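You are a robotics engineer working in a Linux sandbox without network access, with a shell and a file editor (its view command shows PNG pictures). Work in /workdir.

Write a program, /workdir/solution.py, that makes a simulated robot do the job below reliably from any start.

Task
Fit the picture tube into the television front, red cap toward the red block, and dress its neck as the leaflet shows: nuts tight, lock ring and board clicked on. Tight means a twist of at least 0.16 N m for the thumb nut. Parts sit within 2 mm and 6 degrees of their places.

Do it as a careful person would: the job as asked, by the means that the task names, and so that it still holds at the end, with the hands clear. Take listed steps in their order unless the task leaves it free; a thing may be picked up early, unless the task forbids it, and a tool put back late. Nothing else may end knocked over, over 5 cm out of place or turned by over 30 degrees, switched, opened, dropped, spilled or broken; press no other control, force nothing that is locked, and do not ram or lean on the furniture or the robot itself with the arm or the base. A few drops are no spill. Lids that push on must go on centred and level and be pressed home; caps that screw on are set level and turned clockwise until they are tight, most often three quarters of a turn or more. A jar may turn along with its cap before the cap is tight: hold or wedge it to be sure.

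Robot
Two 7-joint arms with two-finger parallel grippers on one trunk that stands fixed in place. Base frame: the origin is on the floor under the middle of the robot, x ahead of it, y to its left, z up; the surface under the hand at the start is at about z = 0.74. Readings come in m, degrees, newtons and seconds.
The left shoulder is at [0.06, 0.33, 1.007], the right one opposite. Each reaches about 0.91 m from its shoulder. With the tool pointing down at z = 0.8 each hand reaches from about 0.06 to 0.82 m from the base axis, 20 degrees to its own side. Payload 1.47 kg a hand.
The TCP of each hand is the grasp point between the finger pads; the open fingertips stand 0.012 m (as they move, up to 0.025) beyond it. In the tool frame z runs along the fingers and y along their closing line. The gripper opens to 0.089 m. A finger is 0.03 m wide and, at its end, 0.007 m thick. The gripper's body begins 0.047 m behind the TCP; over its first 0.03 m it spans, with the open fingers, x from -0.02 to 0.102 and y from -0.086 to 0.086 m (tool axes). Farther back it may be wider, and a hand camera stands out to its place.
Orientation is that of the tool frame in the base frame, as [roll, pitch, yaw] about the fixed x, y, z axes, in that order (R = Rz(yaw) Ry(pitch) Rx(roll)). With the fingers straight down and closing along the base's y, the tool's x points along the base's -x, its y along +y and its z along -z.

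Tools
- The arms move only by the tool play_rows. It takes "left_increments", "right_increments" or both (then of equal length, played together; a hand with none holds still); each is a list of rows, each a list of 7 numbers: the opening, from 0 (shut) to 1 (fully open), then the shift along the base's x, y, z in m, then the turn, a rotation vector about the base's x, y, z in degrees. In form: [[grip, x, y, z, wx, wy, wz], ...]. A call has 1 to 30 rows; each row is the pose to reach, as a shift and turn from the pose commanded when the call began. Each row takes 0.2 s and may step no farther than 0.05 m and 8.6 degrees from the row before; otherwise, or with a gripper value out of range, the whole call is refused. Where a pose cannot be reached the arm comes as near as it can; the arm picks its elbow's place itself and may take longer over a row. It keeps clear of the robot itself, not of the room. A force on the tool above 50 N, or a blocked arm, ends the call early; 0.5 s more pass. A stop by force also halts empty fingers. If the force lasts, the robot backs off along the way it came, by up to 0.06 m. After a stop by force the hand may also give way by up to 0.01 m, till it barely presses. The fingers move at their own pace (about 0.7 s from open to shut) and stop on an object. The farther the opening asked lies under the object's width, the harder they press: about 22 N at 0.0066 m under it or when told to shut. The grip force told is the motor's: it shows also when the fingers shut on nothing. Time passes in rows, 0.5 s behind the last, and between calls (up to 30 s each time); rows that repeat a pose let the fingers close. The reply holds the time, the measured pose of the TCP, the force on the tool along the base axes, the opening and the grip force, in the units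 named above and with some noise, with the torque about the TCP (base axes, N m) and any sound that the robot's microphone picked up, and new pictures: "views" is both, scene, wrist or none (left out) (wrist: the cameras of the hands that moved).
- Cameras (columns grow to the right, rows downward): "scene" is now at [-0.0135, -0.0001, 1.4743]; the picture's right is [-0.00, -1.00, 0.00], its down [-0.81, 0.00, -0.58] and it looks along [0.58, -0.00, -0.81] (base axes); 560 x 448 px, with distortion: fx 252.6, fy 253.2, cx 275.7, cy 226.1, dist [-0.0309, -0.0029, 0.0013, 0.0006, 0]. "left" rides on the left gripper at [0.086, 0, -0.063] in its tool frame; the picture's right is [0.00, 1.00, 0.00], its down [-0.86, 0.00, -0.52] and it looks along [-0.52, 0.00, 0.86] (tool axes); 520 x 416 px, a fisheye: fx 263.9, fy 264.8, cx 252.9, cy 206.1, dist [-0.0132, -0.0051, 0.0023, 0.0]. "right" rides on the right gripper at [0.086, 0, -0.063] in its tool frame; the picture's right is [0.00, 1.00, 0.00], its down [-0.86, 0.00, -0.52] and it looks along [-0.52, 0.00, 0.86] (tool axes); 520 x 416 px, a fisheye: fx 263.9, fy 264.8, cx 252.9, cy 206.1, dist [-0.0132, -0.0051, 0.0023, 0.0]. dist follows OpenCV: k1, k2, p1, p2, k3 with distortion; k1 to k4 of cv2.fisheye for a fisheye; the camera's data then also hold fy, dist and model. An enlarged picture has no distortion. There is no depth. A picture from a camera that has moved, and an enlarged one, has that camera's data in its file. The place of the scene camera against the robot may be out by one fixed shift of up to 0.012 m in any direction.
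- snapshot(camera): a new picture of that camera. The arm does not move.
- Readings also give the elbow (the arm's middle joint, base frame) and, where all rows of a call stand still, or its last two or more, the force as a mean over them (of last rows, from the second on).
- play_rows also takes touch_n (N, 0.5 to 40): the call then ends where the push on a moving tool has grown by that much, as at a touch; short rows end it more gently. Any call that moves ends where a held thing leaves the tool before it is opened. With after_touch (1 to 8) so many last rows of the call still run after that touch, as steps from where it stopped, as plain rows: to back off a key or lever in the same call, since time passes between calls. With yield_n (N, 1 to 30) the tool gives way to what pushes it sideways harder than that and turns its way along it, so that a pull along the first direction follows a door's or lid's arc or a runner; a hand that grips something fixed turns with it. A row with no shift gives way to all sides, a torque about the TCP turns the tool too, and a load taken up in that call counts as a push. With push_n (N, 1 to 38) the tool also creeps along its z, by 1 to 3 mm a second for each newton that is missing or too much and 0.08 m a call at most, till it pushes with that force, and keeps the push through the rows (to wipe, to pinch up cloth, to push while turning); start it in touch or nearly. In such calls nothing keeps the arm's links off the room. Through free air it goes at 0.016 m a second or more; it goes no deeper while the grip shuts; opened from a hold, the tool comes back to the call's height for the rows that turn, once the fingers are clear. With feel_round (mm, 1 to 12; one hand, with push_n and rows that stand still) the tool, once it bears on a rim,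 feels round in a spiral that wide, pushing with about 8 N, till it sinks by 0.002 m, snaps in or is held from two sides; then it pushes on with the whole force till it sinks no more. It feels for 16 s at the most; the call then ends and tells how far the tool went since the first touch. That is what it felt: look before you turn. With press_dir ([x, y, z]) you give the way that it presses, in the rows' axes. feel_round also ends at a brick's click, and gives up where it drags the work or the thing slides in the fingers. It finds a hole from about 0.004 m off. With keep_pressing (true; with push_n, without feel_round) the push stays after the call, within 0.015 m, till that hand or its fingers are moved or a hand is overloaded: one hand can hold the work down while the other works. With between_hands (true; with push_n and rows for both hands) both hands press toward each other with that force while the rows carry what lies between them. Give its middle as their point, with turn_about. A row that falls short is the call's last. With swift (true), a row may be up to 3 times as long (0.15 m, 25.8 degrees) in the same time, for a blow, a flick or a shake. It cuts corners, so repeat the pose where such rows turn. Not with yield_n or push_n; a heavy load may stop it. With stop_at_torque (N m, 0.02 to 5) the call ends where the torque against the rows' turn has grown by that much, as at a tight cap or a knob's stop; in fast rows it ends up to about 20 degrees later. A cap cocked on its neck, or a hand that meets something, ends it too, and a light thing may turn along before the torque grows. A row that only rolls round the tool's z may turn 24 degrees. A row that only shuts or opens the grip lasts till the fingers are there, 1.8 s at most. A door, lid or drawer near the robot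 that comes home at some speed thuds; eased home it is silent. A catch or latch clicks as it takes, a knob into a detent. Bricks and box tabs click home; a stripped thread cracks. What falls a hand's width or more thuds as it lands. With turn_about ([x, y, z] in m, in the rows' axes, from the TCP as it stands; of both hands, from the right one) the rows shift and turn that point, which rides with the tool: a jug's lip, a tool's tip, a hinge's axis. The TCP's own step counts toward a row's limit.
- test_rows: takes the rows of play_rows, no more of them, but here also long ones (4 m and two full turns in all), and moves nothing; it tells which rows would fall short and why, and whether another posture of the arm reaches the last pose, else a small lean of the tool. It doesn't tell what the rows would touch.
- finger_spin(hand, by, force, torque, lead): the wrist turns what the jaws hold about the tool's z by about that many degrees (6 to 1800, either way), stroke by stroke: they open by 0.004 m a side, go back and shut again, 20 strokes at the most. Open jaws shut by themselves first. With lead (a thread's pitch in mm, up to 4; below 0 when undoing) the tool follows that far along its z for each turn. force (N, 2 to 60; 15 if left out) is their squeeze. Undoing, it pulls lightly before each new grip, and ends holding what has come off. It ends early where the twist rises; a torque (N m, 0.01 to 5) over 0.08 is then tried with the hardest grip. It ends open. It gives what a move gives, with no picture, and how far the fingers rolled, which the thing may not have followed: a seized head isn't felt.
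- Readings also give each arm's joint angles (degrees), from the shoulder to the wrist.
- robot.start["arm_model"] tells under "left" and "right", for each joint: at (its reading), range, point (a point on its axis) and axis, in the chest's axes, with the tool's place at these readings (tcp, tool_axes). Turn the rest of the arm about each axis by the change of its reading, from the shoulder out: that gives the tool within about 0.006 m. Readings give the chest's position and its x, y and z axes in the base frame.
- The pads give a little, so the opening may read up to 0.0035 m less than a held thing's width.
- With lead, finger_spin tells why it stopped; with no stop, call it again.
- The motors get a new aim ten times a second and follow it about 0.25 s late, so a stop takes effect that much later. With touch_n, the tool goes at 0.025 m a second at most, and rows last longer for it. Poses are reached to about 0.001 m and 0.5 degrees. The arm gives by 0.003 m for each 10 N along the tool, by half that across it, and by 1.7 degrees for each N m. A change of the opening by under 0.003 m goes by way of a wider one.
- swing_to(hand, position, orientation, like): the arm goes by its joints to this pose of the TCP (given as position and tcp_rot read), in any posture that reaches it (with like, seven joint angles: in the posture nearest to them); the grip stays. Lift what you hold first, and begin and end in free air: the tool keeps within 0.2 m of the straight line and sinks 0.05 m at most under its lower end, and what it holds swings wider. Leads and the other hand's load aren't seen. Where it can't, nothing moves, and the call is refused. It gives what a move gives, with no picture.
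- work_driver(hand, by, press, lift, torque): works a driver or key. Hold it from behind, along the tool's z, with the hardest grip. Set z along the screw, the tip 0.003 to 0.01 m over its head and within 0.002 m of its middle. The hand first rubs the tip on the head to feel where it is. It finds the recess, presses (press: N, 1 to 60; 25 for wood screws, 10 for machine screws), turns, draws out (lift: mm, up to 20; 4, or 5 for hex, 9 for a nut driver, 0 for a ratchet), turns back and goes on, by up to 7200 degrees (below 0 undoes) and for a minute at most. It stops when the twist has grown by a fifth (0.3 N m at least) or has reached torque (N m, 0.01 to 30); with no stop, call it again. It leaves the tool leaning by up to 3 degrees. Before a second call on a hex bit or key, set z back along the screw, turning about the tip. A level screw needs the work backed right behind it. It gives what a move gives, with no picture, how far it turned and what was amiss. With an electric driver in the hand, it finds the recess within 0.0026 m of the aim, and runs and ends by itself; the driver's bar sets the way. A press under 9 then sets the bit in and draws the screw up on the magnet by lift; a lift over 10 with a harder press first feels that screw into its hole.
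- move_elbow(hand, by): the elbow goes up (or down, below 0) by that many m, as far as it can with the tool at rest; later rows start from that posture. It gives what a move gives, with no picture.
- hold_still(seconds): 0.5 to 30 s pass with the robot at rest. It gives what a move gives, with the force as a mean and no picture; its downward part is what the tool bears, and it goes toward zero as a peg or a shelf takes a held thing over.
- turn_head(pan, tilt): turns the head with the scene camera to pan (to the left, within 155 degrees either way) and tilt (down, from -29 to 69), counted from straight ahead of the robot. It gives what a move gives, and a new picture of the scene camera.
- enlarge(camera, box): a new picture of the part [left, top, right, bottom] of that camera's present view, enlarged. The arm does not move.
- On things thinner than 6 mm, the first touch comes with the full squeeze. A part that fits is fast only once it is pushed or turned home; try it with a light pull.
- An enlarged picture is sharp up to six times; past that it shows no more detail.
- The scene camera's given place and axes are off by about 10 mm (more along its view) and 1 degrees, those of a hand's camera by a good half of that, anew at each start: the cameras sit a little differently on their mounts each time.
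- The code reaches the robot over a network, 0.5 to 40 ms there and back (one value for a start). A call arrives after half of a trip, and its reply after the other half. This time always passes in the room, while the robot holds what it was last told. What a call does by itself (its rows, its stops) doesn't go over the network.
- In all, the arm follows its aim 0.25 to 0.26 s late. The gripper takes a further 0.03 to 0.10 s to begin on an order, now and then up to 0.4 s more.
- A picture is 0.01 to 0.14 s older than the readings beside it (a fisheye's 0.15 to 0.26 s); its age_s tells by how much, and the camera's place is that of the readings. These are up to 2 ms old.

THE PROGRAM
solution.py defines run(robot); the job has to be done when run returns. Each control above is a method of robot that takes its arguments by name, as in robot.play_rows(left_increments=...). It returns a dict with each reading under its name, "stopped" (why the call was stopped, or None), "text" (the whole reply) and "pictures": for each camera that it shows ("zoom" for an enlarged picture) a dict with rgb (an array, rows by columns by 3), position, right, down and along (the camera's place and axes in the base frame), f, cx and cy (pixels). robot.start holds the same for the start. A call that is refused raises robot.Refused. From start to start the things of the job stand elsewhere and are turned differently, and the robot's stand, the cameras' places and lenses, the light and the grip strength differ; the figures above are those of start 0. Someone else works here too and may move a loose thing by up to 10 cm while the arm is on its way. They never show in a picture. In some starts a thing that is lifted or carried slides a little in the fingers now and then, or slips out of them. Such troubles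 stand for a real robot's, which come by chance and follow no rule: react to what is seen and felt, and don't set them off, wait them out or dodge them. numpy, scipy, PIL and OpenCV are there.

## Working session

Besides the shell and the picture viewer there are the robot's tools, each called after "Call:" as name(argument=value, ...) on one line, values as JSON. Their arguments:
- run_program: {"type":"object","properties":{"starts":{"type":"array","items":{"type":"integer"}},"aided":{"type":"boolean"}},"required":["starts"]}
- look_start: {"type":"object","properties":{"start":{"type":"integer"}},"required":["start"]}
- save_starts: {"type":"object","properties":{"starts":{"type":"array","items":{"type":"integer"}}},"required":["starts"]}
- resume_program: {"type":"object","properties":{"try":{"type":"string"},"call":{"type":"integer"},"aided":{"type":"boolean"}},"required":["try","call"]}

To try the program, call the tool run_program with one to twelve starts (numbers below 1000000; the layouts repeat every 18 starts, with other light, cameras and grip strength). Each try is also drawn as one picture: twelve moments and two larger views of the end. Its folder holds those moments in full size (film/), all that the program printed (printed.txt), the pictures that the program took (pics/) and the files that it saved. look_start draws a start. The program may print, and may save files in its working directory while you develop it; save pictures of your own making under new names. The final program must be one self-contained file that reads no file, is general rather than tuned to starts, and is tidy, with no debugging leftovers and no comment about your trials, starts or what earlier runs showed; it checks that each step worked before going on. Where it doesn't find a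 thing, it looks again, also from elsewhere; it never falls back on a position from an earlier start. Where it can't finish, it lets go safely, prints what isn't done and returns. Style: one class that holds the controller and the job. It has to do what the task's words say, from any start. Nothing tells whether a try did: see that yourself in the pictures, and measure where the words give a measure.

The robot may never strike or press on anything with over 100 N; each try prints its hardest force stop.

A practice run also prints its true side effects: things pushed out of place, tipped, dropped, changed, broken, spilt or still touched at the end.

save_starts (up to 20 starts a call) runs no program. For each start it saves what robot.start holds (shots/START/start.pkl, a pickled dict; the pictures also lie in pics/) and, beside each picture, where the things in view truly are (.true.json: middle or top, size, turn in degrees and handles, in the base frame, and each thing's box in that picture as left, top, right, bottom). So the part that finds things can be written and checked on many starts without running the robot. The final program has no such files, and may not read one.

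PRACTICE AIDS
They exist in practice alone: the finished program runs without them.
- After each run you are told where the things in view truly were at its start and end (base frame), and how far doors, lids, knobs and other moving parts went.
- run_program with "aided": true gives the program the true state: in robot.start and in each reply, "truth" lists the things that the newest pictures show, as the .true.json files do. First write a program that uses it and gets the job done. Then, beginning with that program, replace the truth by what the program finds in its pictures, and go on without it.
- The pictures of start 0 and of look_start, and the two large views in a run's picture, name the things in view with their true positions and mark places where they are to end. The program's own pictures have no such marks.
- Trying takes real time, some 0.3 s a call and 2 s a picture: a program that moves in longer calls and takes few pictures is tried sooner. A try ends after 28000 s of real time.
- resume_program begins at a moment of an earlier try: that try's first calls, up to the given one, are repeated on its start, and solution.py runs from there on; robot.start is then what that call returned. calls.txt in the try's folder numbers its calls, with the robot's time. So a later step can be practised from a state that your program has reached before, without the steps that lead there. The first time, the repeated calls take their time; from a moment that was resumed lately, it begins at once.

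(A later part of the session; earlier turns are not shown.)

```bash
cd /workdir && cat src/30_see.py
```

```text
class TelevisionAssembler:
    """Controls both arms and carries out the leaflet."""

    def __init__(self, robot):
        self.robot = robot
        self.state = robot.start
        self.lens = dict(robot.start["pictures"])
        self.aim = {hand: self.tool(hand) for hand in HANDS}
        self.opening = dict.fromkeys(HANDS, FULL_OPENING)
        self.mount = {hand: inv(self.tool(hand)) @ camera_pose(self.lens[hand]) for hand in HANDS}
        self.stated_mount = dict(self.mount)
        self.shoulder = {hand: np.add(self.state["chest position"], [0.06, 0.33 * side, 0])
                         for hand, side in HANDS.items()}
        self.todo = list(STEPS)
        self.front = frame(z=TABLE)
        self.neck = np.zeros(3)
        self.mat = None
        self.scene_shift = np.zeros(3)
        self.loose, self.fitted, self.pegs, self.letdowns = [], [], [], []
        self.load = None
        self.busy = None
        self.clicked = False
        self.searches = 0

    # ---- Measuring parts in pictures

    def enlarge(self, camera, pose, points):
        """A sharp, undistorted picture of the points, by a camera that stands at pose."""
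        lens = self.lens[camera]
        local = apply(inv(pose), points)
        off_axis = norm(local[:, :2], axis=1)
        angle = np.arctan2(off_axis, local[:, 2])
        distance = angle if lens.get("model") == "fisheye" else np.tan(np.minimum(angle, 1.3))
        pixels = [lens["cx"], lens["cy"]] + lens["f"] * unit(local[:, :2]) * distance[:, None]
        size = np.array(np.shape(lens["rgb"])[1::-1])
        low, high = np.clip(pixels.min(0) - 4, 0, size), np.clip(pixels.max(0) + 4, 0, size)
        half = np.maximum((high - low) / 2, 44)
        middle = np.clip((low + high) / 2, half, size - half)
        box = [int(edge) for edge in (*(middle - half), *(middle + half))]
        return self.robot.enlarge(camera=camera, box=box)["pictures"]["zoom"]

    def photograph(self, hand, points, margin):
        """The hand camera's view of the points, with a margin (mm) round them."""
        tool = self.tool(hand)
        points = np.vstack([points + np.array([x, y, 0]) * margin * MM for x, y in CORNERS])
        picture = self.enlarge(hand, tool @ self.mount[hand], points)
        tool[:3, :3] = (camera_pose(picture) @ inv(self.stated_mount[hand]))[:3, :3]
        return SimpleNamespace(rgb=cv2.GaussianBlur(np.float32(picture["rgb"]), (0, 0), 0.8), focal=picture["f"],
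                               centre=np.array([picture["cx"], picture["cy"]]), pose=tool @ self.mount[hand],
                               tool=tool, opening=self.width(hand))

    def overview(self):
        """The whole workspace, put together from enlargements of the scene camera as if it looked straight down."""
        for hand in HANDS:
            self.park(hand)
        self.state = self.robot.turn_head(pan=0, tilt=55)
        stated = camera_pose(self.state["pictures"]["scene"])
        (near, far), (right, left) = WORKSPACE
        view = SimpleNamespace(pose=frame(*stated[:3, 3] + self.scene_shift, -90) @ FLIP, focal=760.0,
                               centre=np.zeros(2), tool=None)
        view.centre = -project(view, [far, left, TABLE])
        width, height = np.int32(project(view, [near, right, TABLE]))
        canvas = np.zeros((height, width, 3), np.uint8)
        to_ray = view.pose[:3, :3] @ inv([[view.focal, 0, view.centre[0]], [0, view.focal, view.centre[1]], [0, 0, 1]])
        for xs in pairwise(np.linspace(near, far, 3)):
            for ys in pairwise(np.linspace(right, left, 4)):
                tile = self.enlarge("scene", stated, np.array([[x, y, TABLE] for x in xs for y in ys]))
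                to_pixel = [[tile["f"], 0, tile["cx"]], [0, tile["f"], tile["cy"]], [0, 0, 1]] @ camera_pose(tile)[:3, :3].T
                cv2.warpPerspective(np.array(tile["rgb"], np.uint8), to_pixel @ to_ray, (width, height), canvas,
                                    cv2.INTER_LINEAR | cv2.WARP_INVERSE_MAP, cv2.BORDER_TRANSPARENT)
        view.rgb = np.float32(canvas)
        return view

    @staticmethod
    def hand_boxes(opening):
        """The hand as boxes in the tool frame (mm), two corners each; the fingers come first."""
        half = opening / 2
        finger = [[(-15, half, -30), (15, half + 8, 24)], [(-9, half, -30), (9, half + 15, 12)],
                  [(-16, half, -47), (16, half + 24, -14)], [(-10, 0, -100), (10, half + 42, -47)]]
        body = [[(-24, -42, -125), (24, 42, -47)], [(-56, -16, -125), (0, 16, -80)],
                [(0, -22, -125), (112, 22, -60)], [(-48, -48, -300), (48, 48, -135)]]
        return np.sort(np.vstack([finger, np.array(finger) * [1, -1, 1], body]), axis=1)

    def visible(self, view, points):
        """Which points lie in the picture and not behind a finger."""
        pixels = project(view, points)
        seen = ((pixels > 4) & (pixels < np.array(view.rgb.shape[1::-1]) - 5)).all(-1)
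        if view.tool is not None:
            eye = apply(inv(view.tool), view.pose[:3, 3]) / MM
            sight = apply(inv(view.tool), points) / MM - eye + 1e-9
            for low, high in self.hand_boxes(view.opening - 0.6)[:9]:
                ends = np.stack([(low - eye) / sight, (high - eye) / sight])
                enters, leaves = ends.min(0).max(-1), ends.max(0).min(-1)
                seen &= (enters > leaves) | (enters > 1) | (leaves < 0)
        return seen

    def contour(self, view, kind, pose, reach):
        """The points (m, in the part's frame) where a part shows a clear edge, their tangents, and which are on top."""
        eye = apply(inv(pose), view.pose[:3, 3]) / MM
        points, tangents, drop, rod = np.split(kind.edges, [3, 6, 7], axis=1)
        points = points + rod * unit(np.cross(tangents, eye - points))
        facing = (np.cross(tangents, UP) * unit(eye - points)).sum(1)
        wall = facing * drop[:, 0] * view.focal / norm(eye - points, axis=1)
        wide = wall > (0.7 if kind is SILHOUETTE else 1.5 * reach + 1)
        top = (wide & (kind is not SILHOUETTE)) | (wall < 0.7)
        points = np.vstack([points[top], (points - drop * UP)[wide]])
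        tangents = np.vstack([tangents[top], tangents[wide]])
        seen = self.visible(view, apply(pose, points * MM))
        sight = eye - points
        for radius, height in kind.solids:
            way = sight[:, :2] * ((height - points[:, 2]) / sight[:, 2])[:, None]
            along = np.clip(-(points[:, :2] * way).sum(1) / ((way ** 2).sum(1) + 1e-9), 0, 1)
            seen &= (norm(points[:, :2] + along[:, None] * way, axis=1) > radius) | (points[:, 2] > height - 0.5)
        return points[seen] * MM, tangents[seen], np.arange(len(points))[seen] < top.sum()

    def match(self, view, kind, pose, reach):
        """Pairs the contour with the edges that the picture shows within reach (pixels) of it."""
        points, tangents, on_top = self.contour(view, kind, pose, reach)
        if len(points) < 10:
            return None
        pixels = project(view, apply(pose, points))
        along = unit(project(view, apply(pose, points + 1e-4 * tangents)) - pixels)
        normals = along[:, ::-1] * [1, -1]
        steps = np.arange(-reach - 1, reach + 1.01, 0.5)
        across = pixels[:, None] + steps[:, None] * normals[:, None]
        profile = np.mean([sample(view.rgb, across + side * along[:, None]) for side in (-2, 0, 2)], axis=0)
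        slope = norm(profile[:, 2:] - profile[:, :-2], axis=2)
        peaks = (slope[:, 1:-1] > slope[:, :-2]) & (slope[:, 1:-1] >= slope[:, 2:])
        if kind.bright:
            peaks[on_top] &= (profile[on_top, 3:-1] - profile[on_top, 1:-3]).sum(2) > 0
        ranked = peaks * slope[:, 1:-1] * np.exp(-0.5 * (steps[2:-2] / reach) ** 2)
        best, rows = ranked.argmax(1), np.arange(len(points))
        before, peak, after = (slope[rows, best + k] for k in range(3))
        offset = steps[best + 2] + np.clip((before - after) / np.minimum(before - 2 * peak + after, -1e-6), -1, 1) / 4
        contrast = ranked.max(1) / (profile.mean((1, 2)) + 25)
        return SimpleNamespace(points=points, pixels=pixels + offset[:, None] * normals, normals=normals,
                               offset=offset, weight=np.clip((contrast - 0.03) / 0.1, 0, 1))

    @staticmethod
    def misfit(view, pose, pairs):
        return pairs.weight * ((project(view, apply(pose, pairs.points)) - pairs.pixels) * pairs.normals).sum(1)

    def fit(self, view, kind, pose, freedom, widen=1.0):
        """Draws a pose onto the edges in the picture. Returns it, and the share of the contour that agrees."""
        freedom = freedom * [1, 1, 1, 1, 1, kind.symmetry > 0]
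        pixel = norm(pose[:3, 3] - view.pose[:3, 3]) / view.focal / MM
        for reach in np.clip(np.array(kind.reaches) / pixel, 2, 10 if kind.paint else 40) * np.linspace(widen, 1, 5):
            pairs = self.match(view, kind, pose, reach)
            if pairs is None:
                return pose, 0.0
            pose = nudged(pose, solve(lambda change: self.misfit(view, nudged(pose, change), pairs) * 3 / reach, freedom))
        agreeing = np.abs(self.misfit(view, pose, pairs)) < pairs.weight * max(1.0, 0.25 / pixel)
        return pose, np.mean(agreeing & (pairs.weight > 0.2))

    def refine(self, view, kind, pose, freedom, tries):
        """The best of many fits, each begun a little off the best so far: parallel edges mislead a single one."""
        best = self.fit(view, kind, pose, freedom)
        size = np.repeat([2.0, min(5.0, 120 / kind.radius)], 3) * [1, 1, 1, 1, 1, kind.symmetry > 0]
        for index, jolt in enumerate(np.random.default_rng(0).normal(size=(tries, len(freedom)))):
            if best[1] > 0.92:
                break
            start = nudged(best[0] if index % 3 else pose, jolt @ unit(freedom) * size)
            widen = 2.5 if kind is COIL and index % 2 else 1.0
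            best = max(best, self.fit(view, kind, start, freedom, widen), key=lambda fit: fit[1])
        return self.fit(view, kind, best[0], freedom)

    @staticmethod
    def colours(rgb, whole):
        """Where a picture has each of the colours that parts are told by; the whole view sets the brightness."""
        tone = np.log(rgb + 10)
        red, blue = tone[..., 0] - tone[..., 1], tone[..., 2] - tone[..., 1]
        nearest = np.argmin([(red - hue[0]) ** 2 + (blue - hue[1]) ** 2 for hue in HUES.values()], axis=0)
        masks = {name: nearest == index for index, name in enumerate(HUES)}
        bright = rgb.max(-1) / (np.median(whole[::4, ::4].max(-1)) + 1)
        dark = (bright < 0.7) & (masks["grey"] | masks["mat"])
        return masks | {"dark": dark, "black": dark & masks["grey"] | (bright < 0.3), "pale": (bright > 0.6) & masks["grey"]}

    def scan(self, view, kind, pose, reach, turn, cell):
        """Scores every place within reach (mm) and turn (degrees) of a pose, by edge directions and colours.

        Returns the best score for each cell of a grid about the pose, and the turn that gave it.
        """
        cells, border = np.int32(np.broadcast_to(reach, 2) / cell), int((kind.radius + 8) / cell) + 3
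        steps = [np.arange(-count - border, count + border + 1) * cell for count in cells]
        grid = np.stack(np.meshgrid(*steps, 0.0, indexing="ij"), axis=-1)[:, :, 0]
        blur = 0.4 * cell * MM * view.focal / norm(pose[:3, 3] - view.pose[:3, 3])
        image = cv2.GaussianBlur(view.rgb, (0, 0), max(blur, 0.3))

        @cache
        def layer(height):
            points = apply(pose, (grid + height * UP) * MM)
            return sample(image, project(view, points)), self.visible(view, points)

        def soften(values, height):
            return cv2.GaussianBlur(np.float32(values * layer(height)[1]), (0, 0), 0.6)

        terms = []
        edges = kind.edges[kind.edges[:, 5] == 0]
        edges = edges[::max(1, len(edges) // 70)]
        edges[:, :3] += edges[:, 7:] * np.cross(edges[:, 3:6], UP)
        for height in np.unique(edges[:, 2]):
            dx, dy = np.gradient(np.log(layer(height)[0] + 20), axis=(0, 1))
            total = (dx ** 2 + dy ** 2).sum(-1) + 0.012
            maps = [soften(each.sum(-1) / total, height) for each in (dy ** 2 - dx ** 2, -2 * dx * dy)]
            terms.append((edges[edges[:, 2] == height], maps, 1 / len(edges)))
        for index, (name, rows) in enumerate(kind.paint):
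            maps = [soften(self.colours(layer(rows[0, 2])[0], view.rgb)[name], rows[0, 2])]
            terms.append((rows, maps, 1 / len(rows) / len(kind.paint)))
            if index == 0:
                around = arc(kind.radius + 8, 0, step=kind.radius / 2)
                terms.append((around, maps, -0.6 / len(around)))

        size = 2 * cells + 1
        best, turns = np.full(size, -1.0, np.float32), np.zeros(size)
        turn = min(turn, kind.symmetry / 2)
        for angle in np.linspace(-turn, turn, 1 + 2 * round(np.radians(turn) * kind.radius / cell / 1.5)):
            score, spin = np.zeros_like(best), frame(yaw=angle)
            for rows, maps, weight in terms:
                corners = np.rint(apply(spin, rows[:, :3])[:, :2] / cell).astype(int) + border
                doubled = 2 * (np.arctan2(rows[:, 4], rows[:, 3]) + np.radians(angle))
                gains = np.c_[np.cos(doubled), np.sin(doubled)] if len(maps) == 2 else np.ones((len(rows), 1))
                for (i, j), gain in zip(corners, np.float32(weight * gains)):
                    for values, factor in zip(maps, gain):
                        score += factor * values[i:i + size[0], j:j + size[1]]
            turns[score > best] = angle
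            best = np.maximum(best, score)
        return best, turns

    def detect(self, view, kind, pose, reach, turn=180, cell=None, count=1):
        """The likeliest places of a kind of part near a pose, best first, each with its score (up to 2)."""
        cell = cell or max(kind.radius / 24, np.max(reach) / 350)
        scores, turns = self.scan(view, kind, pose, reach, turn, cell)
        found = []
        for _ in range(count):
            i, j = np.unravel_index(scores.argmax(), scores.shape)
            x, y = (np.array([i, j]) - np.array(scores.shape) // 2) * cell * MM
            found.append((pose @ frame(x, y, 0, turns[i, j]), float(scores[i, j])))
            cv2.circle(scores, (int(j), int(i)), int(1.5 * kind.radius / cell), -1, -1)
        return found

    def leaning(self, view, kind, pose):
        """The best fit of a part that is seen near a pose, but may lean on something or lie on top of it."""
        sight, fits = view.pose[:3, 3] - pose[:3, 3], []
        for yaw, lean, lift in np.random.default_rng(0).random((120, 3)) * [360, 30, 0.04]:
            slant = shifted(pose, *sight * lift / sight[2]) @ frame(yaw=yaw, pitch=lean) @ frame(yaw=-yaw)
            fits.append(self.fit(view, kind, self.detect(view, kind, slant, 40, 1600 / kind.radius)[0][0], FREE, 2.0))
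        fits = [self.refine(view, kind, start, FREE, 30) for start, _ in sorted(fits, key=lambda fit: -fit[1])[:4]]
        return max(fits, key=lambda fit: fit[1])

    def measure(self, view, kind, guess, expected, least_share):
        """The pose of a part near a guess, or None. It keeps its height and slant unless the picture differs.

        Where the part is expected, as in the fingers or in its seat, a poorer view of it will do.
        The half-hidden rings on the neck merge with one another, so only a very good fit overrules theirs.
        """
        level = frame(*guess[:3, 3], heading(guess[:, 0]))
        pose, score = self.detect(view, kind, *((guess, 9, 15) if expected else (level, 28, 180)))[0]
        if kind.radius > 40:
            pose, _ = self.detect(view, kind, pose, kind.radius / 12, 5, kind.radius / 80)[0]
        kept, kept_share = self.refine(view, kind, pose, LEVEL, 12)
        if expected:
            unmoved = self.fit(view, kind, guess, LEVEL)
            kept, kept_share = unmoved if unmoved[1] > kept_share - 0.03 else (kept, kept_share)
        free, free_share = self.refine(view, kind, kept, FREE, 90 if kind is COIL else 20)
        if kind.rest and free_share < 0.85:
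            # At the wrong height the narrow tabs of a ring are easily missed, so its turn is searched for anew.
            again = self.refine(view, kind, self.detect(view, kind, free, 2, 45)[0][0], FREE, 20)
            free, free_share = max((free, free_share), again, key=lambda fit: fit[1])
        if not (kind.tints or expected) and max(kept_share, free_share) < 0.75:
            again = self.leaning(view, kind, frame(*guess[:2, 3], self.front[2, 3], heading(kept[:, 0])))
            free, free_share = again if again[1] > 0.75 else (free, free_share)
        differs = abs((inv(kept) @ free)[2, 3]) > 0.8 * MM or tilt(inv(kept) @ free) > 45 / kind.radius
        needed = max(kept_share + 0.03, 0.8 if kind.rest and kind.solids else 0.0)
        pose, share = (free, free_share) if differs and free_share > needed else (kept, kept_share)
        self.note(view, kind, guess, score, kept, kept_share, free, free_share, pose)
        recognised = score > (0.9 if kind.rest else 0.7) and share > least_share
        return pose if (share > 0.42 if expected else recognised) else None

    def look(self, hand, kind, guess, expected=False, least_share=0.5):
        """Takes a picture with the hand's camera and measures a part in it."""
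        view = self.photograph(hand, apply(guess, kind.edges[:, :3] * MM), 9 if expected else 28)
        pose = self.measure(view, kind, guess, expected, least_share)
        return pose if self.load or pose is None else self.orient(view, kind, pose)

    def orient(self, view, kind, pose):
        """The outlines of tube, coil and board fit in several ways; cap, clip and traces tell which is right."""
        for other, step, clue in ((TUBE, 180, self.red_cap), (COIL, 180, self.wire_gap), (BOARD, 90, self.traces)):
            if kind is other:
                return max((pose @ frame(yaw=yaw) for yaw in range(0, 360, step)), key=lambda way: clue(view, way))
        return pose

    def red_cap(self, view, pose):
        """How much red shows where a pose has the tube's cap. A cap that does not show is behind the neck."""
        cap = apply(pose, arc(5, 52, centre=(0, -37), step=2)[None, :, :3] * MM)
        red = self.colours(sample(view.rgb, project(view, cap)), view.rgb)["red"]
        return red.mean() + 0.1 * unit(apply(inv(pose), view.pose[:3, 3])[:2])[1]

    @staticmethod
    def wire_gap(view, pose):
        """How clearly the coil's black wire is broken where a pose has the clip."""
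        across = np.array([[(x, y, 3.5) for y in range(41, 56)] for x in range(-10, 11, 2)]) * MM
        return sample(view.rgb, project(view, apply(pose, across))).max(-1).min(1).max()

    @staticmethod
    def traces(view, pose):
        """How well the board's printed traces agree with a pose."""
        outward = np.cross(TRACES[:, 3:6], UP)
        points = TRACES[:, :3] + np.array([-0.7, 0.5])[:, None, None] * outward
        on, beside = np.log(sample(view.rgb, project(view, apply(pose, points * MM)))[..., 1] + 10)
        return np.clip(on - beside, -0.1, 0.1).mean()

    def stencil(self, view, thing):
        """A map of what in a view may belong to the thing: 1 in its own colours, down to -1 on bare mat or table."""
        masks = self.colours(view.rgb, view.rgb)
        own = np.any([masks[tint] for tint in thing.kind.tints], axis=0)
        green = view.rgb[..., 1] - view.rgb[..., 0]
        green = np.clip(green / max(5.0, np.median(np.r_[green[masks["mat"]], 0])) * 4 - 0.6, 0, 1)
        stencil = np.float32(np.select([own, masks["grey"] | masks["mat"]], [1, 0.7 - 1.7 * green], -0.2))
        for kind, pose in self.standing(thing):
            outline = apply(pose, kind.body * 1.05 * MM)
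            if (apply(inv(view.pose), outline)[:, 2] > 0.05).all():
                hull = cv2.convexHull(np.int32(project(view, outline)))
                covered = cv2.fillConvexPoly(np.zeros(own.shape, np.uint8), hull, 1) > 0
                limit = np.where(own, 0.2 if kind.tints & thing.kind.tints else 1, -0.2)
                stencil[covered] = np.minimum(stencil, limit)[covered]
        scale = MM * view.focal / norm(thing.pose[:3, 3] - view.pose[:3, 3])
        tone = cv2.GaussianBlur(np.log(view.rgb.mean(-1) + 20), (0, 0), 0.7 * scale)
        plain = np.uint8(masks["grey"] & (np.hypot(*np.gradient(tone)) * scale < 0.04))
        stencil[own & (cv2.morphologyEx(plain, cv2.MORPH_OPEN, disc(13 * scale)) > 0)] = -1
        stencil[[0, -1]] = stencil[:, [0, -1]] = -0.5
        return stencil

    def triangulate(self, views, thing):
        """The pose, upright or not, in which a thing best fits into its colours in all the views; or None.

        A crowd of random poses climbs toward better ones in ever finer steps, and the worse half drops out.
        """
        kind, random = thing.kind, np.random.default_rng(0)
        middle = kind.height / 2 * UP
        body = (random.permutation(kind.body)[:110] - middle) * MM
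        stencils = [self.stencil(view, thing) for view in views]
        guess = apply(thing.pose, middle * MM)
        scales = [MM * view.focal / norm(guess - view.pose[:3, 3]) for view in views]
        turns = Rotation.random(2048, random).as_matrix()
        places = guess + random.uniform(-1, 1, (len(turns), 3)) * [0.035, 0.035, 0.015]

        def rate(turns, places):
            points = body @ turns.transpose(0, 2, 1) + places[:, None]
            shown = 0.0
            for view, image in zip(views, maps):
                face_on = np.abs(turns[:, :, 2] @ unit(guess - view.pose[:3, 3])) if kind.rest else 1.0
                shown += sample(image, project(view, points)).mean(1) * np.minimum(1, 0.5 + face_on) / len(views)
            lowest = (points[..., 2].min(1) - self.front[2, 3]) / MM
            afloat = np.minimum(np.minimum(abs(lowest), abs(lowest + MAT)), 2) + 10 * np.maximum(0, -MAT - lowest)
            return shown - 0.005 * afloat - 1.5 * norm(places - guess, axis=1)

        for step in np.geomspace(5, 0.25, 7):
            maps = [cv2.GaussianBlur(cv2.dilate(stencil, disc((0.5 * step + 0.5) * scale)), (0, 0), 0.4 * step * scale)
                    for stencil, scale in zip(stencils, scales)]
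            scores = rate(turns, places)
            for _ in range(int(12 + 8 / step)):
                jolts = random.normal(size=(2, len(turns), 3)) * step * random.choice([0.3, 1, 3], (2, len(turns), 1))
                new_turns = Rotation.from_rotvec(jolts[0] / kind.radius).as_matrix() @ turns
                new_turns[random.random(len(turns)) < 0.1] *= [1, -1, -1]
                new_places = places + 0.5 * jolts[1] * MM
                new_scores = rate(new_turns, new_places)
                better = new_scores > scores
                turns[better], places[better], scores[better] = new_turns[better], new_places[better], new_scores[better]
            best = np.argsort(-scores)[:len(scores) // 2]
            turns, places, scores = turns[best], places[best], scores[best]
        pose = frame(*places[0])
        pose[:3, :3] = turns[0]
        pose = pose @ (FLIP if kind.rest and pose[2, 2] < 0 else np.eye(4)) @ frame(*-middle * MM)
        self.note_triangulation(views, thing, pose, scores[0])
        colour, patch = kind.paint[0]
        patch = apply(pose, patch[None, :, :3] * MM)
        coloured = np.mean([sample(stencil * self.colours(view.rgb, view.rgb)[colour], project(view, patch))
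                            for stencil, view in zip(stencils, views)])
        self.note_coloured(coloured)
        return pose if scores[0] > 0.48 and coloured > (0.07 if kind is YOKE else 0.4) else None
```

```bash
cd /workdir && cat src/40_move.py src/90_dev.py
```

```text
    # ---- Moving the hands

    def tool(self, hand):
        return frame(*self.state[f"{hand}_position"], *self.state[f"{hand}_tcp_rot"][::-1])

    def width(self, hand):
        return self.state[f"{hand}_grip_width"] / MM

    def play(self, hand, poses, **options):
        """Leads a hand through the poses. Returns why it stopped early, or None."""
        longest = np.array([49, 8.5]) * (3 if options.get("swift") else 1)
        poses = [pose for start, goal in pairwise([self.aim[hand], *poses])
                 for pose in ([goal] if all(gap(start, goal) < longest) else between(start, goal))]
        for first in range(0, len(poses), 30):
            batch, start = poses[first:first + 30], self.aim[hand]
            rows, turned = [], np.zeros(3)
            for pose in batch:
                turn = turn_vector(pose @ inv(start))
                turned = min(turn, turn - 360 * unit(turn), key=lambda each: norm(each - turned))
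                rows.append(np.r_[self.opening[hand] / FULL_OPENING, pose[:3, 3] - start[:3, 3], turned].tolist())
            self.state = self.robot.play_rows(**{f"{hand}_increments": rows}, **options)
            self.clicked |= any(sound in str(self.state.get("heard")) for sound in ("snap", "click"))
            distance, angle = gap(self.tool(hand), batch[-1])
            if self.state["stopped"] or distance > 10 or angle > 4:
                self.aim[hand] = self.tool(hand)
                return self.state["stopped"] or "the arm fell short"
            self.aim[hand] = batch[-1]
        return None

    def move(self, hand, goal, step=10.0, rest=0, **options):
        return self.play(hand, between(self.aim[hand], goal, step, 5.0) + [goal] * rest, **options)

    def set_grip(self, hand, opening):
        self.opening[hand] = min(opening, FULL_OPENING)
        self.play(hand, [self.aim[hand]] * (3 if opening == 0 else 1))

    def descend(self, hand, goals, force):
        """Goes slowly through the goals until the tool is pushed back with that force. Returns whether it was."""
        self.aim[hand] = self.tool(hand)
        last_stretch = shifted(goals[-1], z=min(0.006, (self.aim[hand][2, 3] - goals[-1][2, 3]) / 2))
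        stops = [self.aim[hand], *goals[:-1], last_stretch]
        poses = [pose for start, goal in pairwise(stops) for pose in between(start, goal, 2.5, 2.0)]
        return bool(self.play(hand, poses + between(last_stretch, goals[-1], 1.0) + [goals[-1]], touch_n=force))

    def rise(self, hand, height, step):
        """Lifts the tool to that height: straight up at first, then inward as far as the arm's reach demands."""
        start = self.aim[hand]
        lift = max(0.0, height - start[2, 3])
        middle, top = (self.within_reach(hand, shifted(start, z=share * lift), 5) for share in (0.6, 1.0))
        self.play(hand, between(start, middle, step)[:-1] + between(middle, top, step) + [top] * 2)

    def twist(self, hand, pose):
        """How far the camera's side is turned from facing away from the shoulder; the last joint follows this."""
        return wrap(heading(pose[:, 0]) - heading(pose[:3, 3] - self.shoulder[hand]))

    def spare_reach(self, hand, pose):
        """How much farther out (mm) the arm could hold this pose."""
        wrist = pose[:3, 3] - 0.247 * pose[:3, 2] - self.shoulder[hand]
        return (np.sqrt(max(0.649 ** 2 - wrist[2] ** 2, 0)) + 0.076 - norm(wrist[:2])) / MM

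    def within_reach(self, hand, pose, spare=8.0):
        outward = unit(pose[:2, 3] - self.shoulder[hand][:2])
        return shifted(pose, *outward * min(0, self.spare_reach(hand, pose) - spare) * MM)

    def standing(self, without):
        """The kind and pose of everything that stands on the table."""
        return ([(FRONT, self.front)] + [(thing.kind, thing.pose) for thing in self.loose if thing is not without]
                + [(kind, self.front @ seat) for kind, seat in self.fitted] + [(PEG, peg) for peg in self.pegs])

    def obstacles(self, without=None):
        """Points on all that stands on the table, but for the parts on the neck, which hold the next ones."""
        things = [(kind, pose) for kind, pose in self.standing(without) if not self.is_on_neck(pose)]
        shapes = [np.vstack([kind.edges[::3]] + [arc(radius, z, step=6) for radius, top in kind.solids
                                                 for z in np.arange(top, top / 2, -12)]) for kind, _ in things]
        return np.vstack([apply(pose, shape[:, :3] * MM) for shape, (_, pose) in zip(shapes, things)])

    def room(self, pose, boxes, obstacles):
        """The room (mm) that boxes in the tool frame leave to the obstacles, and to the leaflet behind the mat."""
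        nearby = norm(obstacles[:, :2] - pose[:2, 3] + 0.12 * pose[:2, 2], axis=1) < 0.22
        local = apply(inv(pose), obstacles[nearby]) / MM
        outside = np.maximum(boxes[:, :1] - local, local - boxes[:, 1:])
        distance = norm(np.maximum(outside, 0), axis=-1) + np.minimum(outside.max(-1), 0)
        corners = apply(pose, np.stack([boxes[:, pick, range(3)] for pick in product((0, 1), repeat=3)]) * MM)
        height = corners[..., 2] - self.front[2, 3]
        behind = np.maximum(self.mat[:, 0].max() + 0.02 + 0.25 * height - corners[..., 0], height - 0.28)
        return distance.min(initial=100), behind.min() / MM

    def park(self, hand):
        home = frame(0.3, 0.47 * HANDS[hand], TABLE + 0.33) @ FLIP
        if gap(self.aim[hand], home)[0] > 20:
            self.travel(hand, home)

    def lift_elbow(self, hand):
        """Brings up an elbow that has swung aside, toward the walls and the ends of the joints."""
        if abs(self.state[f"{hand}_joint angles"][4]) > 22 and tilt(self.aim[hand]) < STEEP:
            self.state = self.robot.move_elbow(hand=hand, by=0.3)

    def travel(self, hand, goal):
        """Goes up, across at a height that clears everything, and down to the goal. Returns why it stopped."""
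        self.lift_elbow(hand)
        start = self.aim[hand]
        wrist = self.state[f"{hand}_joint angles"][6] * HANDS[hand]
        bearing = [heading(pose[:3, 3] - self.shoulder[hand]) for pose in (start, goal)]
        spin = self.twist(hand, goal) - wrist - wrap(self.twist(hand, start) - wrist) + bearing[1] - bearing[0]
        boxes = self.hand_boxes(max(self.opening[hand], self.width(hand)))
        if self.load and self.load.hand == hand:
            shape = self.load.thing.kind.edges[:, :3]
            points = apply(self.load.pose, np.vstack([shape, shape * [1, 1, 0]]) * MM) / MM
            boxes = np.vstack([boxes, [[points.min(0), points.max(0)]]])
        obstacles = self.obstacles(self.load and self.load.thing)
        ends = [frame(*pose[:3, 3] + 0.04 * UP, heading(pose[:, 0])) @ FLIP if tilt(pose) > STEEP else pose
                for pose in (start, goal)]
        lowest = max(pose[2, 3] for pose in ends)
        for height in np.arange(lowest, max(lowest, TABLE + 0.33) + 0.02, 0.02):
            up, over = (self.within_reach(hand, shifted(pose, z=height - pose[2, 3])) for pose in ends)
            across = [self.within_reach(hand, pose) for pose in between(up, over, spin=spin)]
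            if self.mat is None or all(min(self.room(pose, boxes, obstacles)) > 16 for pose in across):
                break
        rise = between(start, up, 25.0) if gap(start, up)[0] > 2 else []
        if tilt(start) > STEEP:
            return self.play(hand, rise + [up]) or self.travel(hand, goal)
        sink = between(over, goal, 25.0) if gap(over, goal)[0] > 2 else []
        return self.play(hand, rise + across + sink + [goal] * 3)

    def go(self, hand, goal):
        """Takes a hand to the goal, with the other one out of its way."""
        for other in HANDS.keys() - {hand}:
            self.park(other)
        self.busy = hand
        return self.travel(hand, goal)

    # ---- Choosing hand and grip

    @staticmethod
    def grip(kind, yaw, lean):
        """The pose of the tool in the frame of the part that it holds."""
        return frame(*np.array(kind.hold) * MM, yaw, lean) @ frame(z=finger_length(kind.width) * MM) @ FLIP

    @staticmethod
    def fingertips(pose, kind):
        """The height of the lowest corner of the fingertips when they are shut on a part."""
        corners = [(15 * x, (kind.width / 2 + 7) * y, finger_length(kind.width)) for x, y in CORNERS]
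        return apply(pose, np.array(corners) * MM)[:, 2].min()

    def can_lean(self, hand, pose):
        """Whether a steep pose keeps the wrist bent, over the mat, and the forearm away from the neck."""
        wrist = pose[:2, 3] - 0.247 * pose[:2, 2]
        arm = wrist - self.shoulder[hand][:2]
        return (norm(arm) > 0.3 and pose[:2, 2] @ unit(arm) < 2 * (norm(arm) - 0.27) and self.inside_mat(wrist) > -0.06
                and norm(wrist - 0.06 * unit(arm) - self.front[:2, 3]) > 0.22 * np.sin(np.radians(tilt(pose))))

    def strain(self, hand, pose, boxes, obstacles, least_room):
        """How awkward a pose is: infinite if the arm cannot hold it, or with less than least_room (mm)."""
        spare, twist = self.spare_reach(hand, pose), abs(self.twist(hand, pose))
        if spare < 8 or twist > 150 or tilt(pose) > STEEP and not self.can_lean(hand, pose):
            return np.inf
        room, behind = self.room(pose, boxes, obstacles)
        if room < least_room:
            return np.inf
        return max(0, 35 - spare) / 15 + (twist / 130) ** 4 + max(0, 14 - room) / 3 + max(0, 10 - behind) / 15

    def best_move(self, thing, start, goals, lift):
        """The easiest way for one hand to take a thing from start to one of the goals, coming from lift (mm) above."""
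        kind, obstacles = thing.kind, self.obstacles(thing)
        boxes = self.hand_boxes(kind.width + 16)
        best = SimpleNamespace(cost=np.inf)
        for lean, hand, yaw in product(kind.leans, HANDS, kind.yaws):
            grip = self.grip(kind, yaw, lean)
            turn = abs(self.twist(hand, start @ grip) - self.twist(hand, self.aim[hand]))
            cost = abs(lean) / 8 + max(0, abs(lean) - 14) + turn / 500 + 0.5 * (hand != self.busy)
            if cost < best.cost:
                cost += self.strain(hand, start @ grip, boxes, obstacles, -np.inf)
            for index, goal in enumerate(goals):
                spare = self.spare_reach(hand, shifted(goal @ grip, z=lift * MM)) + kind.play
                if cost < best.cost and spare > 5:
                    total = (cost + max(0, 20 - spare) / 8 + self.strain(hand, goal @ grip, boxes, obstacles, 0)
                             + abs(self.twist(hand, goal @ grip) - self.twist(hand, start @ grip)) / 500)
                    if total < best.cost:
                        best = SimpleNamespace(cost=total, hand=hand, grip=grip, goal=goal, index=index)
        return best

    def inside_mat(self, place):
        return cv2.pointPolygonTest(np.float32(self.mat), place.tolist(), True)

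    def out_of_bounds(self, pose):
        """Whether a pose lies before the mat, where the table ends, or behind it at the leaflet with its pictures."""
        ahead, aside = pose[:2, 3] - self.mat.mean(0)
        return (pose[0, 3] < self.mat[:, 0].min() - 0.01
                or ahead > 0 and abs(aside) < 0.3 and self.inside_mat(pose[:2, 3]) < -0.005)

    def on_mat(self, kind, place):
        """Whether a part would lie flat on the mat there, clear of the television."""
        return bool(self.inside_mat(place) > (0.5 * kind.radius + 10) * MM and norm(place - self.front[:2, 3]) > 0.12
                    and not self.in_front(frame(*place)))

    def free_spots(self, thing, near):
        """Poses in which a thing could be set down on the mat, nearest first."""
        kind, obstacles = thing.kind, self.obstacles(thing)[:, :2]
        places = np.array(list(product(*(np.arange(low, high, 0.025) for low, high in zip(self.mat.min(0), self.mat.max(0))))))
        for place in sorted(places, key=lambda place: norm(place - near)):
            nearby = obstacles[norm(obstacles - place, axis=1) < (kind.radius + 30) * MM]
            if self.on_mat(kind, place) and (norm(nearby - place, axis=1) > 0.045).all():
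                for yaw in range(0, kind.fits, 45):
                    spot = frame(*place, self.front[2, 3], yaw)
                    outline = apply(spot, kind.edges[::4, :3] * MM)[:, None, :2]
                    if norm(outline - nearby, axis=-1).min(initial=1) > 0.015:
                        yield spot

    def plan(self, thing, seats):
        """How to move a thing to one of its seats, or else to a spot from which that can be done; or None."""
        lift = thing.kind.entry + HOVER - thing.kind.drop - seats[0][2, 3] / MM
        goals = [shifted(self.front @ seat, z=thing.kind.drop * MM) for seat in seats]
        direct, moves = self.best_move(thing, thing.pose, goals, lift), []
        if direct.cost < np.inf:
            direct.seat = seats[direct.index]
            moves.append(direct)
        for spot in islice(self.free_spots(thing, self.front[:2, 3] * [0.7, 0.5]), 600):
            if direct.cost < 12 or len(moves) == 25:
                break
            move = self.best_move(thing, thing.pose, [spot], HOVER)
            if move.cost < np.inf:
                move.cost, move.seat = move.cost + self.best_move(thing, spot, goals, lift).cost, None
                moves += [move] if move.cost < np.inf else []
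        return min(moves, key=lambda move: move.cost, default=None)

    def footing(self, thing, tool, lean):
        """The spot that a thing gripped askew would stand on once the hand has that lean, in the tool frame.

        Also returns how far (mm) it would fall there, because the fingertips touch down first.
        """
        kind, leaning = thing.kind, frame(pitch=lean) @ FLIP
        carried = leaning @ inv(tool) @ thing.pose
        lowest = apply(carried, kind.body * MM)[:, 2].min()
        fall = max(0.0, lowest - self.fingertips(leaning, kind))
        return inv(leaning) @ frame(*apply(carried, kind.waist * MM * UP)[:2], lowest - fall), fall / MM

    def plan_righting(self, thing, tried, least_room):
        """A grip on a thing that lies askew, and the lean of the hand that then has it upright; or None.

        What one turn cannot set on its foot is laid on its side first.
        """
        kind, obstacles, axis = thing.kind, self.obstacles(thing), thing.pose[:3, 2]
        body, waist = apply(thing.pose, kind.body * MM), apply(thing.pose, kind.waist * MM * UP)
        girth = body[np.abs(kind.body[:, 2] - kind.waist) < 10] - waist
        off_mat = body[:, 2].min() < self.front[2, 3] - MAT / 2 * MM
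        ground = self.front[2, 3] + (0.6 + 3.2 * self.in_front(thing.pose) - MAT * off_mat) * MM
        best = SimpleNamespace(cost=np.inf)
        for lean, yaw in product((0, 15, 30, -15, -30), range(0, 360, 10)):
            stand = frame(*waist, yaw, lean) @ FLIP
            x, skew, z = axis @ stand[:3, :3]
            wanted = wrap(heading((-z, -x)) + np.array([0, 90, -90]))
            ends = np.clip(wanted, -62, 30)
            shortfall = np.abs(wanted - ends) / (12 if kind.rest else 4)
            efforts = np.where(shortfall < 4, shortfall + np.abs(ends) / 60 + [0, 15, 15], np.inf)
            width, end = 2 * np.abs(girth @ stand[:3, 1]).max() / MM, ends[efforts.argmin()]
            effort = (efforts.min() + 10 * abs(skew) + abs(lean) / 30 + (width - kind.width) / 6
                      + sum(5 for other in tried if gap(stand, other)[1] < 15))
            if abs(skew) > 0.18 or effort > best.cost:
                continue
            boxes = np.vstack([self.hand_boxes(width), self.hand_boxes(width + 10)])
            for aside, depth in product((0, -4, 4, -8, 8), (8, 5, 3, 1)):
                tool = stand @ frame(aside * MM, 0, (depth - finger_length(width)) * MM)
                tool = shifted(tool, z=max(0.0, ground - self.fingertips(tool, kind)))
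                across, _, beyond = apply(inv(tool), waist) / MM
                overlap = finger_length(width) - beyond
                cost = effort + (across / 7) ** 2 + 5 / max(overlap + 1, 0.1) + self.footing(thing, tool, end)[1] / 4
                for hand in HANDS:
                    total = cost + self.strain(hand, tool, boxes, obstacles, least_room) if cost < best.cost else np.inf
                    if total < best.cost and overlap > 0:
                        best = SimpleNamespace(cost=total, hand=hand, tool=tool, width=width, lean=end)
        return best if best.cost < np.inf else None


# ======== development only ========
import pickle, time, traceback, os
def _d(p): return '%.1f %.1f %.1f y%.1f t%.1f'%(*(p[:3,3]*1000),heading(p[:,0]),tilt(p))
def _r(a,b):
    q=inv(a)@b; return '(%.2f %.2f %.2f y%.1f t%.1f)'%(*(q[:3,3]*1000),heading(q[:,0]),tilt(q))
class Dev(TelevisionAssembler):
    n=0
    def p(s,*a):
        with open('log.txt','a') as f: print('%6.1f'%s.state['t'],*a,file=f)
    def note(s,view,kind,guess,score,kept,ks,free,fs,pose):
        s.n+=1
        s.p('  see#%d'%s.n,kind.name,'sc %.2f'%score,'kept',_r(guess,kept),'%.2f'%ks,'free',_r(kept,free),'%.2f'%fs,'FREE' if pose is free else '','@',_d(pose))
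        v=dict(vars(view)); v['rgb']=cv2.imencode('.jpg',np.uint8(view.rgb+.5),[cv2.IMWRITE_JPEG_QUALITY,95,cv2.IMWRITE_JPEG_SAMPLING_FACTOR,cv2.IMWRITE_JPEG_SAMPLING_FACTOR_444])[1]
        with open('views.pkl','ab') as f: pickle.dump(dict(n=s.n,view=v,kind=kind.name,rim=kind is RIM,solids=kind.solids,guess=guess,pose=pose,t=s.state['t'],held=bool(s.load)),f)
    def note_triangulation(s,views,thing,pose,score):
        s.p('  TRI#%d'%(s.n+1),thing.kind.name,'%.2f'%score,_d(pose),'slant %.0f'%np.degrees(np.arccos(pose[2,2])),'low %.1f'%((apply(pose,thing.kind.body*MM)[:,2].min()-s.front[2,3])/MM))
        with open('tri.pkl','ab') as f: pickle.dump(dict(n=s.n+1,kind=thing.kind.name,guess=thing.pose,pose=pose,front=s.front,mat=s.mat,standing=[(k.name,p) for k,p in s.standing(thing)]),f)
        p,s.p=s.p,lambda *a:None
        for v in views: s.note(v,thing.kind,thing.pose,0,pose,0,pose,0,pose)
        del s.p
    def plan_righting(s,thing,tried,lr):
        t=time.process_time(); m=super().plan_righting(thing,tried,lr)
        s.p('  righting',m and (m.hand,'cost %.1f'%m.cost,_d(m.tool),'tw %.0f'%s.twist(m.hand,m.tool),'w %.1f'%m.width,'end %.0f'%m.lean),'%.1fs'%(time.process_time()-t)); return m
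    def set_down(s,spot=None):
        l=s.load; s.p('  set_down w %.1f'%s.width(l.hand)); super().set_down(spot); s.p('  set down at',_d(l.thing.pose),'tw %.0f'%s.twist(l.hand,s.tool(l.hand)),'tilt %.0f'%tilt(s.tool(l.hand)),s.state[l.hand+'_joint angles'])
    def note_search(s,view,kind,found):
        s.p('  search',kind.name,' | '.join('%.2f %.0f %.0f'%(sc,*p[:2,3]*1000) for p,sc in found[:6]))
        if view.tool is None and not hasattr(view,'saved'):
            view.saved=1; cv2.imwrite('top_%d.jpg'%s.state['t'],np.uint8(view.rgb[...,::-1]))
    def note_calibration(s,hand,c,e,front): s.p('calib',hand,np.round(c[:6],2),'rms %.2f in %.2f'%(np.median(abs(e))*1.48,np.mean(abs(e)<1)),_d(front))
    def note_coloured(s,c): s.p('    coloured %.2f'%c)
    def note_neck(s,o): s.p('neck',np.round(o,2).tolist())
    def note_load(s,a,b): s.p('  load change',_r(a,b),'w %.1f'%s.width(s.load.hand),'F',s.state[s.load.hand+'_finger_force'])
    def note_insert(s,k,left,drop): s.p('  insert',k.name,'left %.2f'%left,'drop %.1f'%drop,'clicked',s.clicked,'F',s.state[s.load.hand+'_force'])
    def note_stroke(s,span,t,st,tq,snug):
        if st or snug or tq>0.07: s.trace.append('%.0f:%.2f%s'%(t,tq,'S' if st else ''))
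        s.span=span
    def tighten(s,hand,seat):
        s.trace=[]; s.span=0
        try: super().tighten(hand,seat)
        finally: s.p('  tighten span %.0f'%s.span,' '.join(s.trace))
    def release(s,hand,kind,height):
        super().release(hand,kind,height); s.last=hand
    def note_placed(s,a,b): s.p('  PLACED',None if b is None else _r(a,b))
    def plan(s,thing,seats):
        t=time.process_time(); m=super().plan(thing,seats)
        if m is None: s.p('plan NONE',thing.kind.name,_d(thing.pose)); return m
        s.p('plan',thing.kind.name,m.hand,'cost %.2f'%m.cost,'tw %.0f>%.0f'%(s.twist(m.hand,thing.pose@m.grip),s.twist(m.hand,m.goal@m.grip)),'lean %.0f'%tilt(m.grip),'RELAY '+_d(m.goal) if m.seat is None else '','%.1fs'%(time.process_time()-t)); return m
    def play(s,hand,poses,**o):
        r=super().play(hand,poses,**o); st=s.state; e=(s.tool(hand)[:3,3]-poses[-1][:3,3])*1000
        line='%s n%d %s at %s err %s F %s M %s w %.1f J %s %s %s'%(hand,len(poses),o or '',_d(s.tool(hand)),np.round(e,1),st[hand+'_force'],st[hand+'_moment'],s.width(hand),' '.join('%.0f'%j for j in st[hand+'_joint angles']),st.get('heard') or '',(r or '')[:110])
        with open('moves.txt','a') as f: f.write('%6.1f %s\n'%(st['t'],line))
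        if st.get('heard') or (r and 'asked' not in r): s.p('  !!',line,r or '',[l for l in st['text'].split(chr(10)) if 'reach' in l])
        return r
    def lift_elbow(s,hand):
        a=s.state; super().lift_elbow(hand)
        if a is not s.state: s.p('  elbow',hand,np.int32(a[hand+'_joint angles']),'>',np.int32(s.state[hand+'_joint angles']),s.state['stopped'] or '')
    def install(s,kind,place):
        s.p('=====',kind.name,place); h=super().install(kind,place)
        if kind.snaps or kind is NUT:
            g=shifted(s.front@s.fitted[-1][1],z=-0.005*(kind is NUT)); s.note_placed(g,s.look(h,on_neck(kind,place[2]),g,True))
        return h
def run(robot):
    d=Dev(robot)
    if 'ONLY' in globals(): ONLY(d)
    try: d.run()
    except Exception: traceback.print_exc()
    d.p('end; cpu %.0f'%time.process_time())
```

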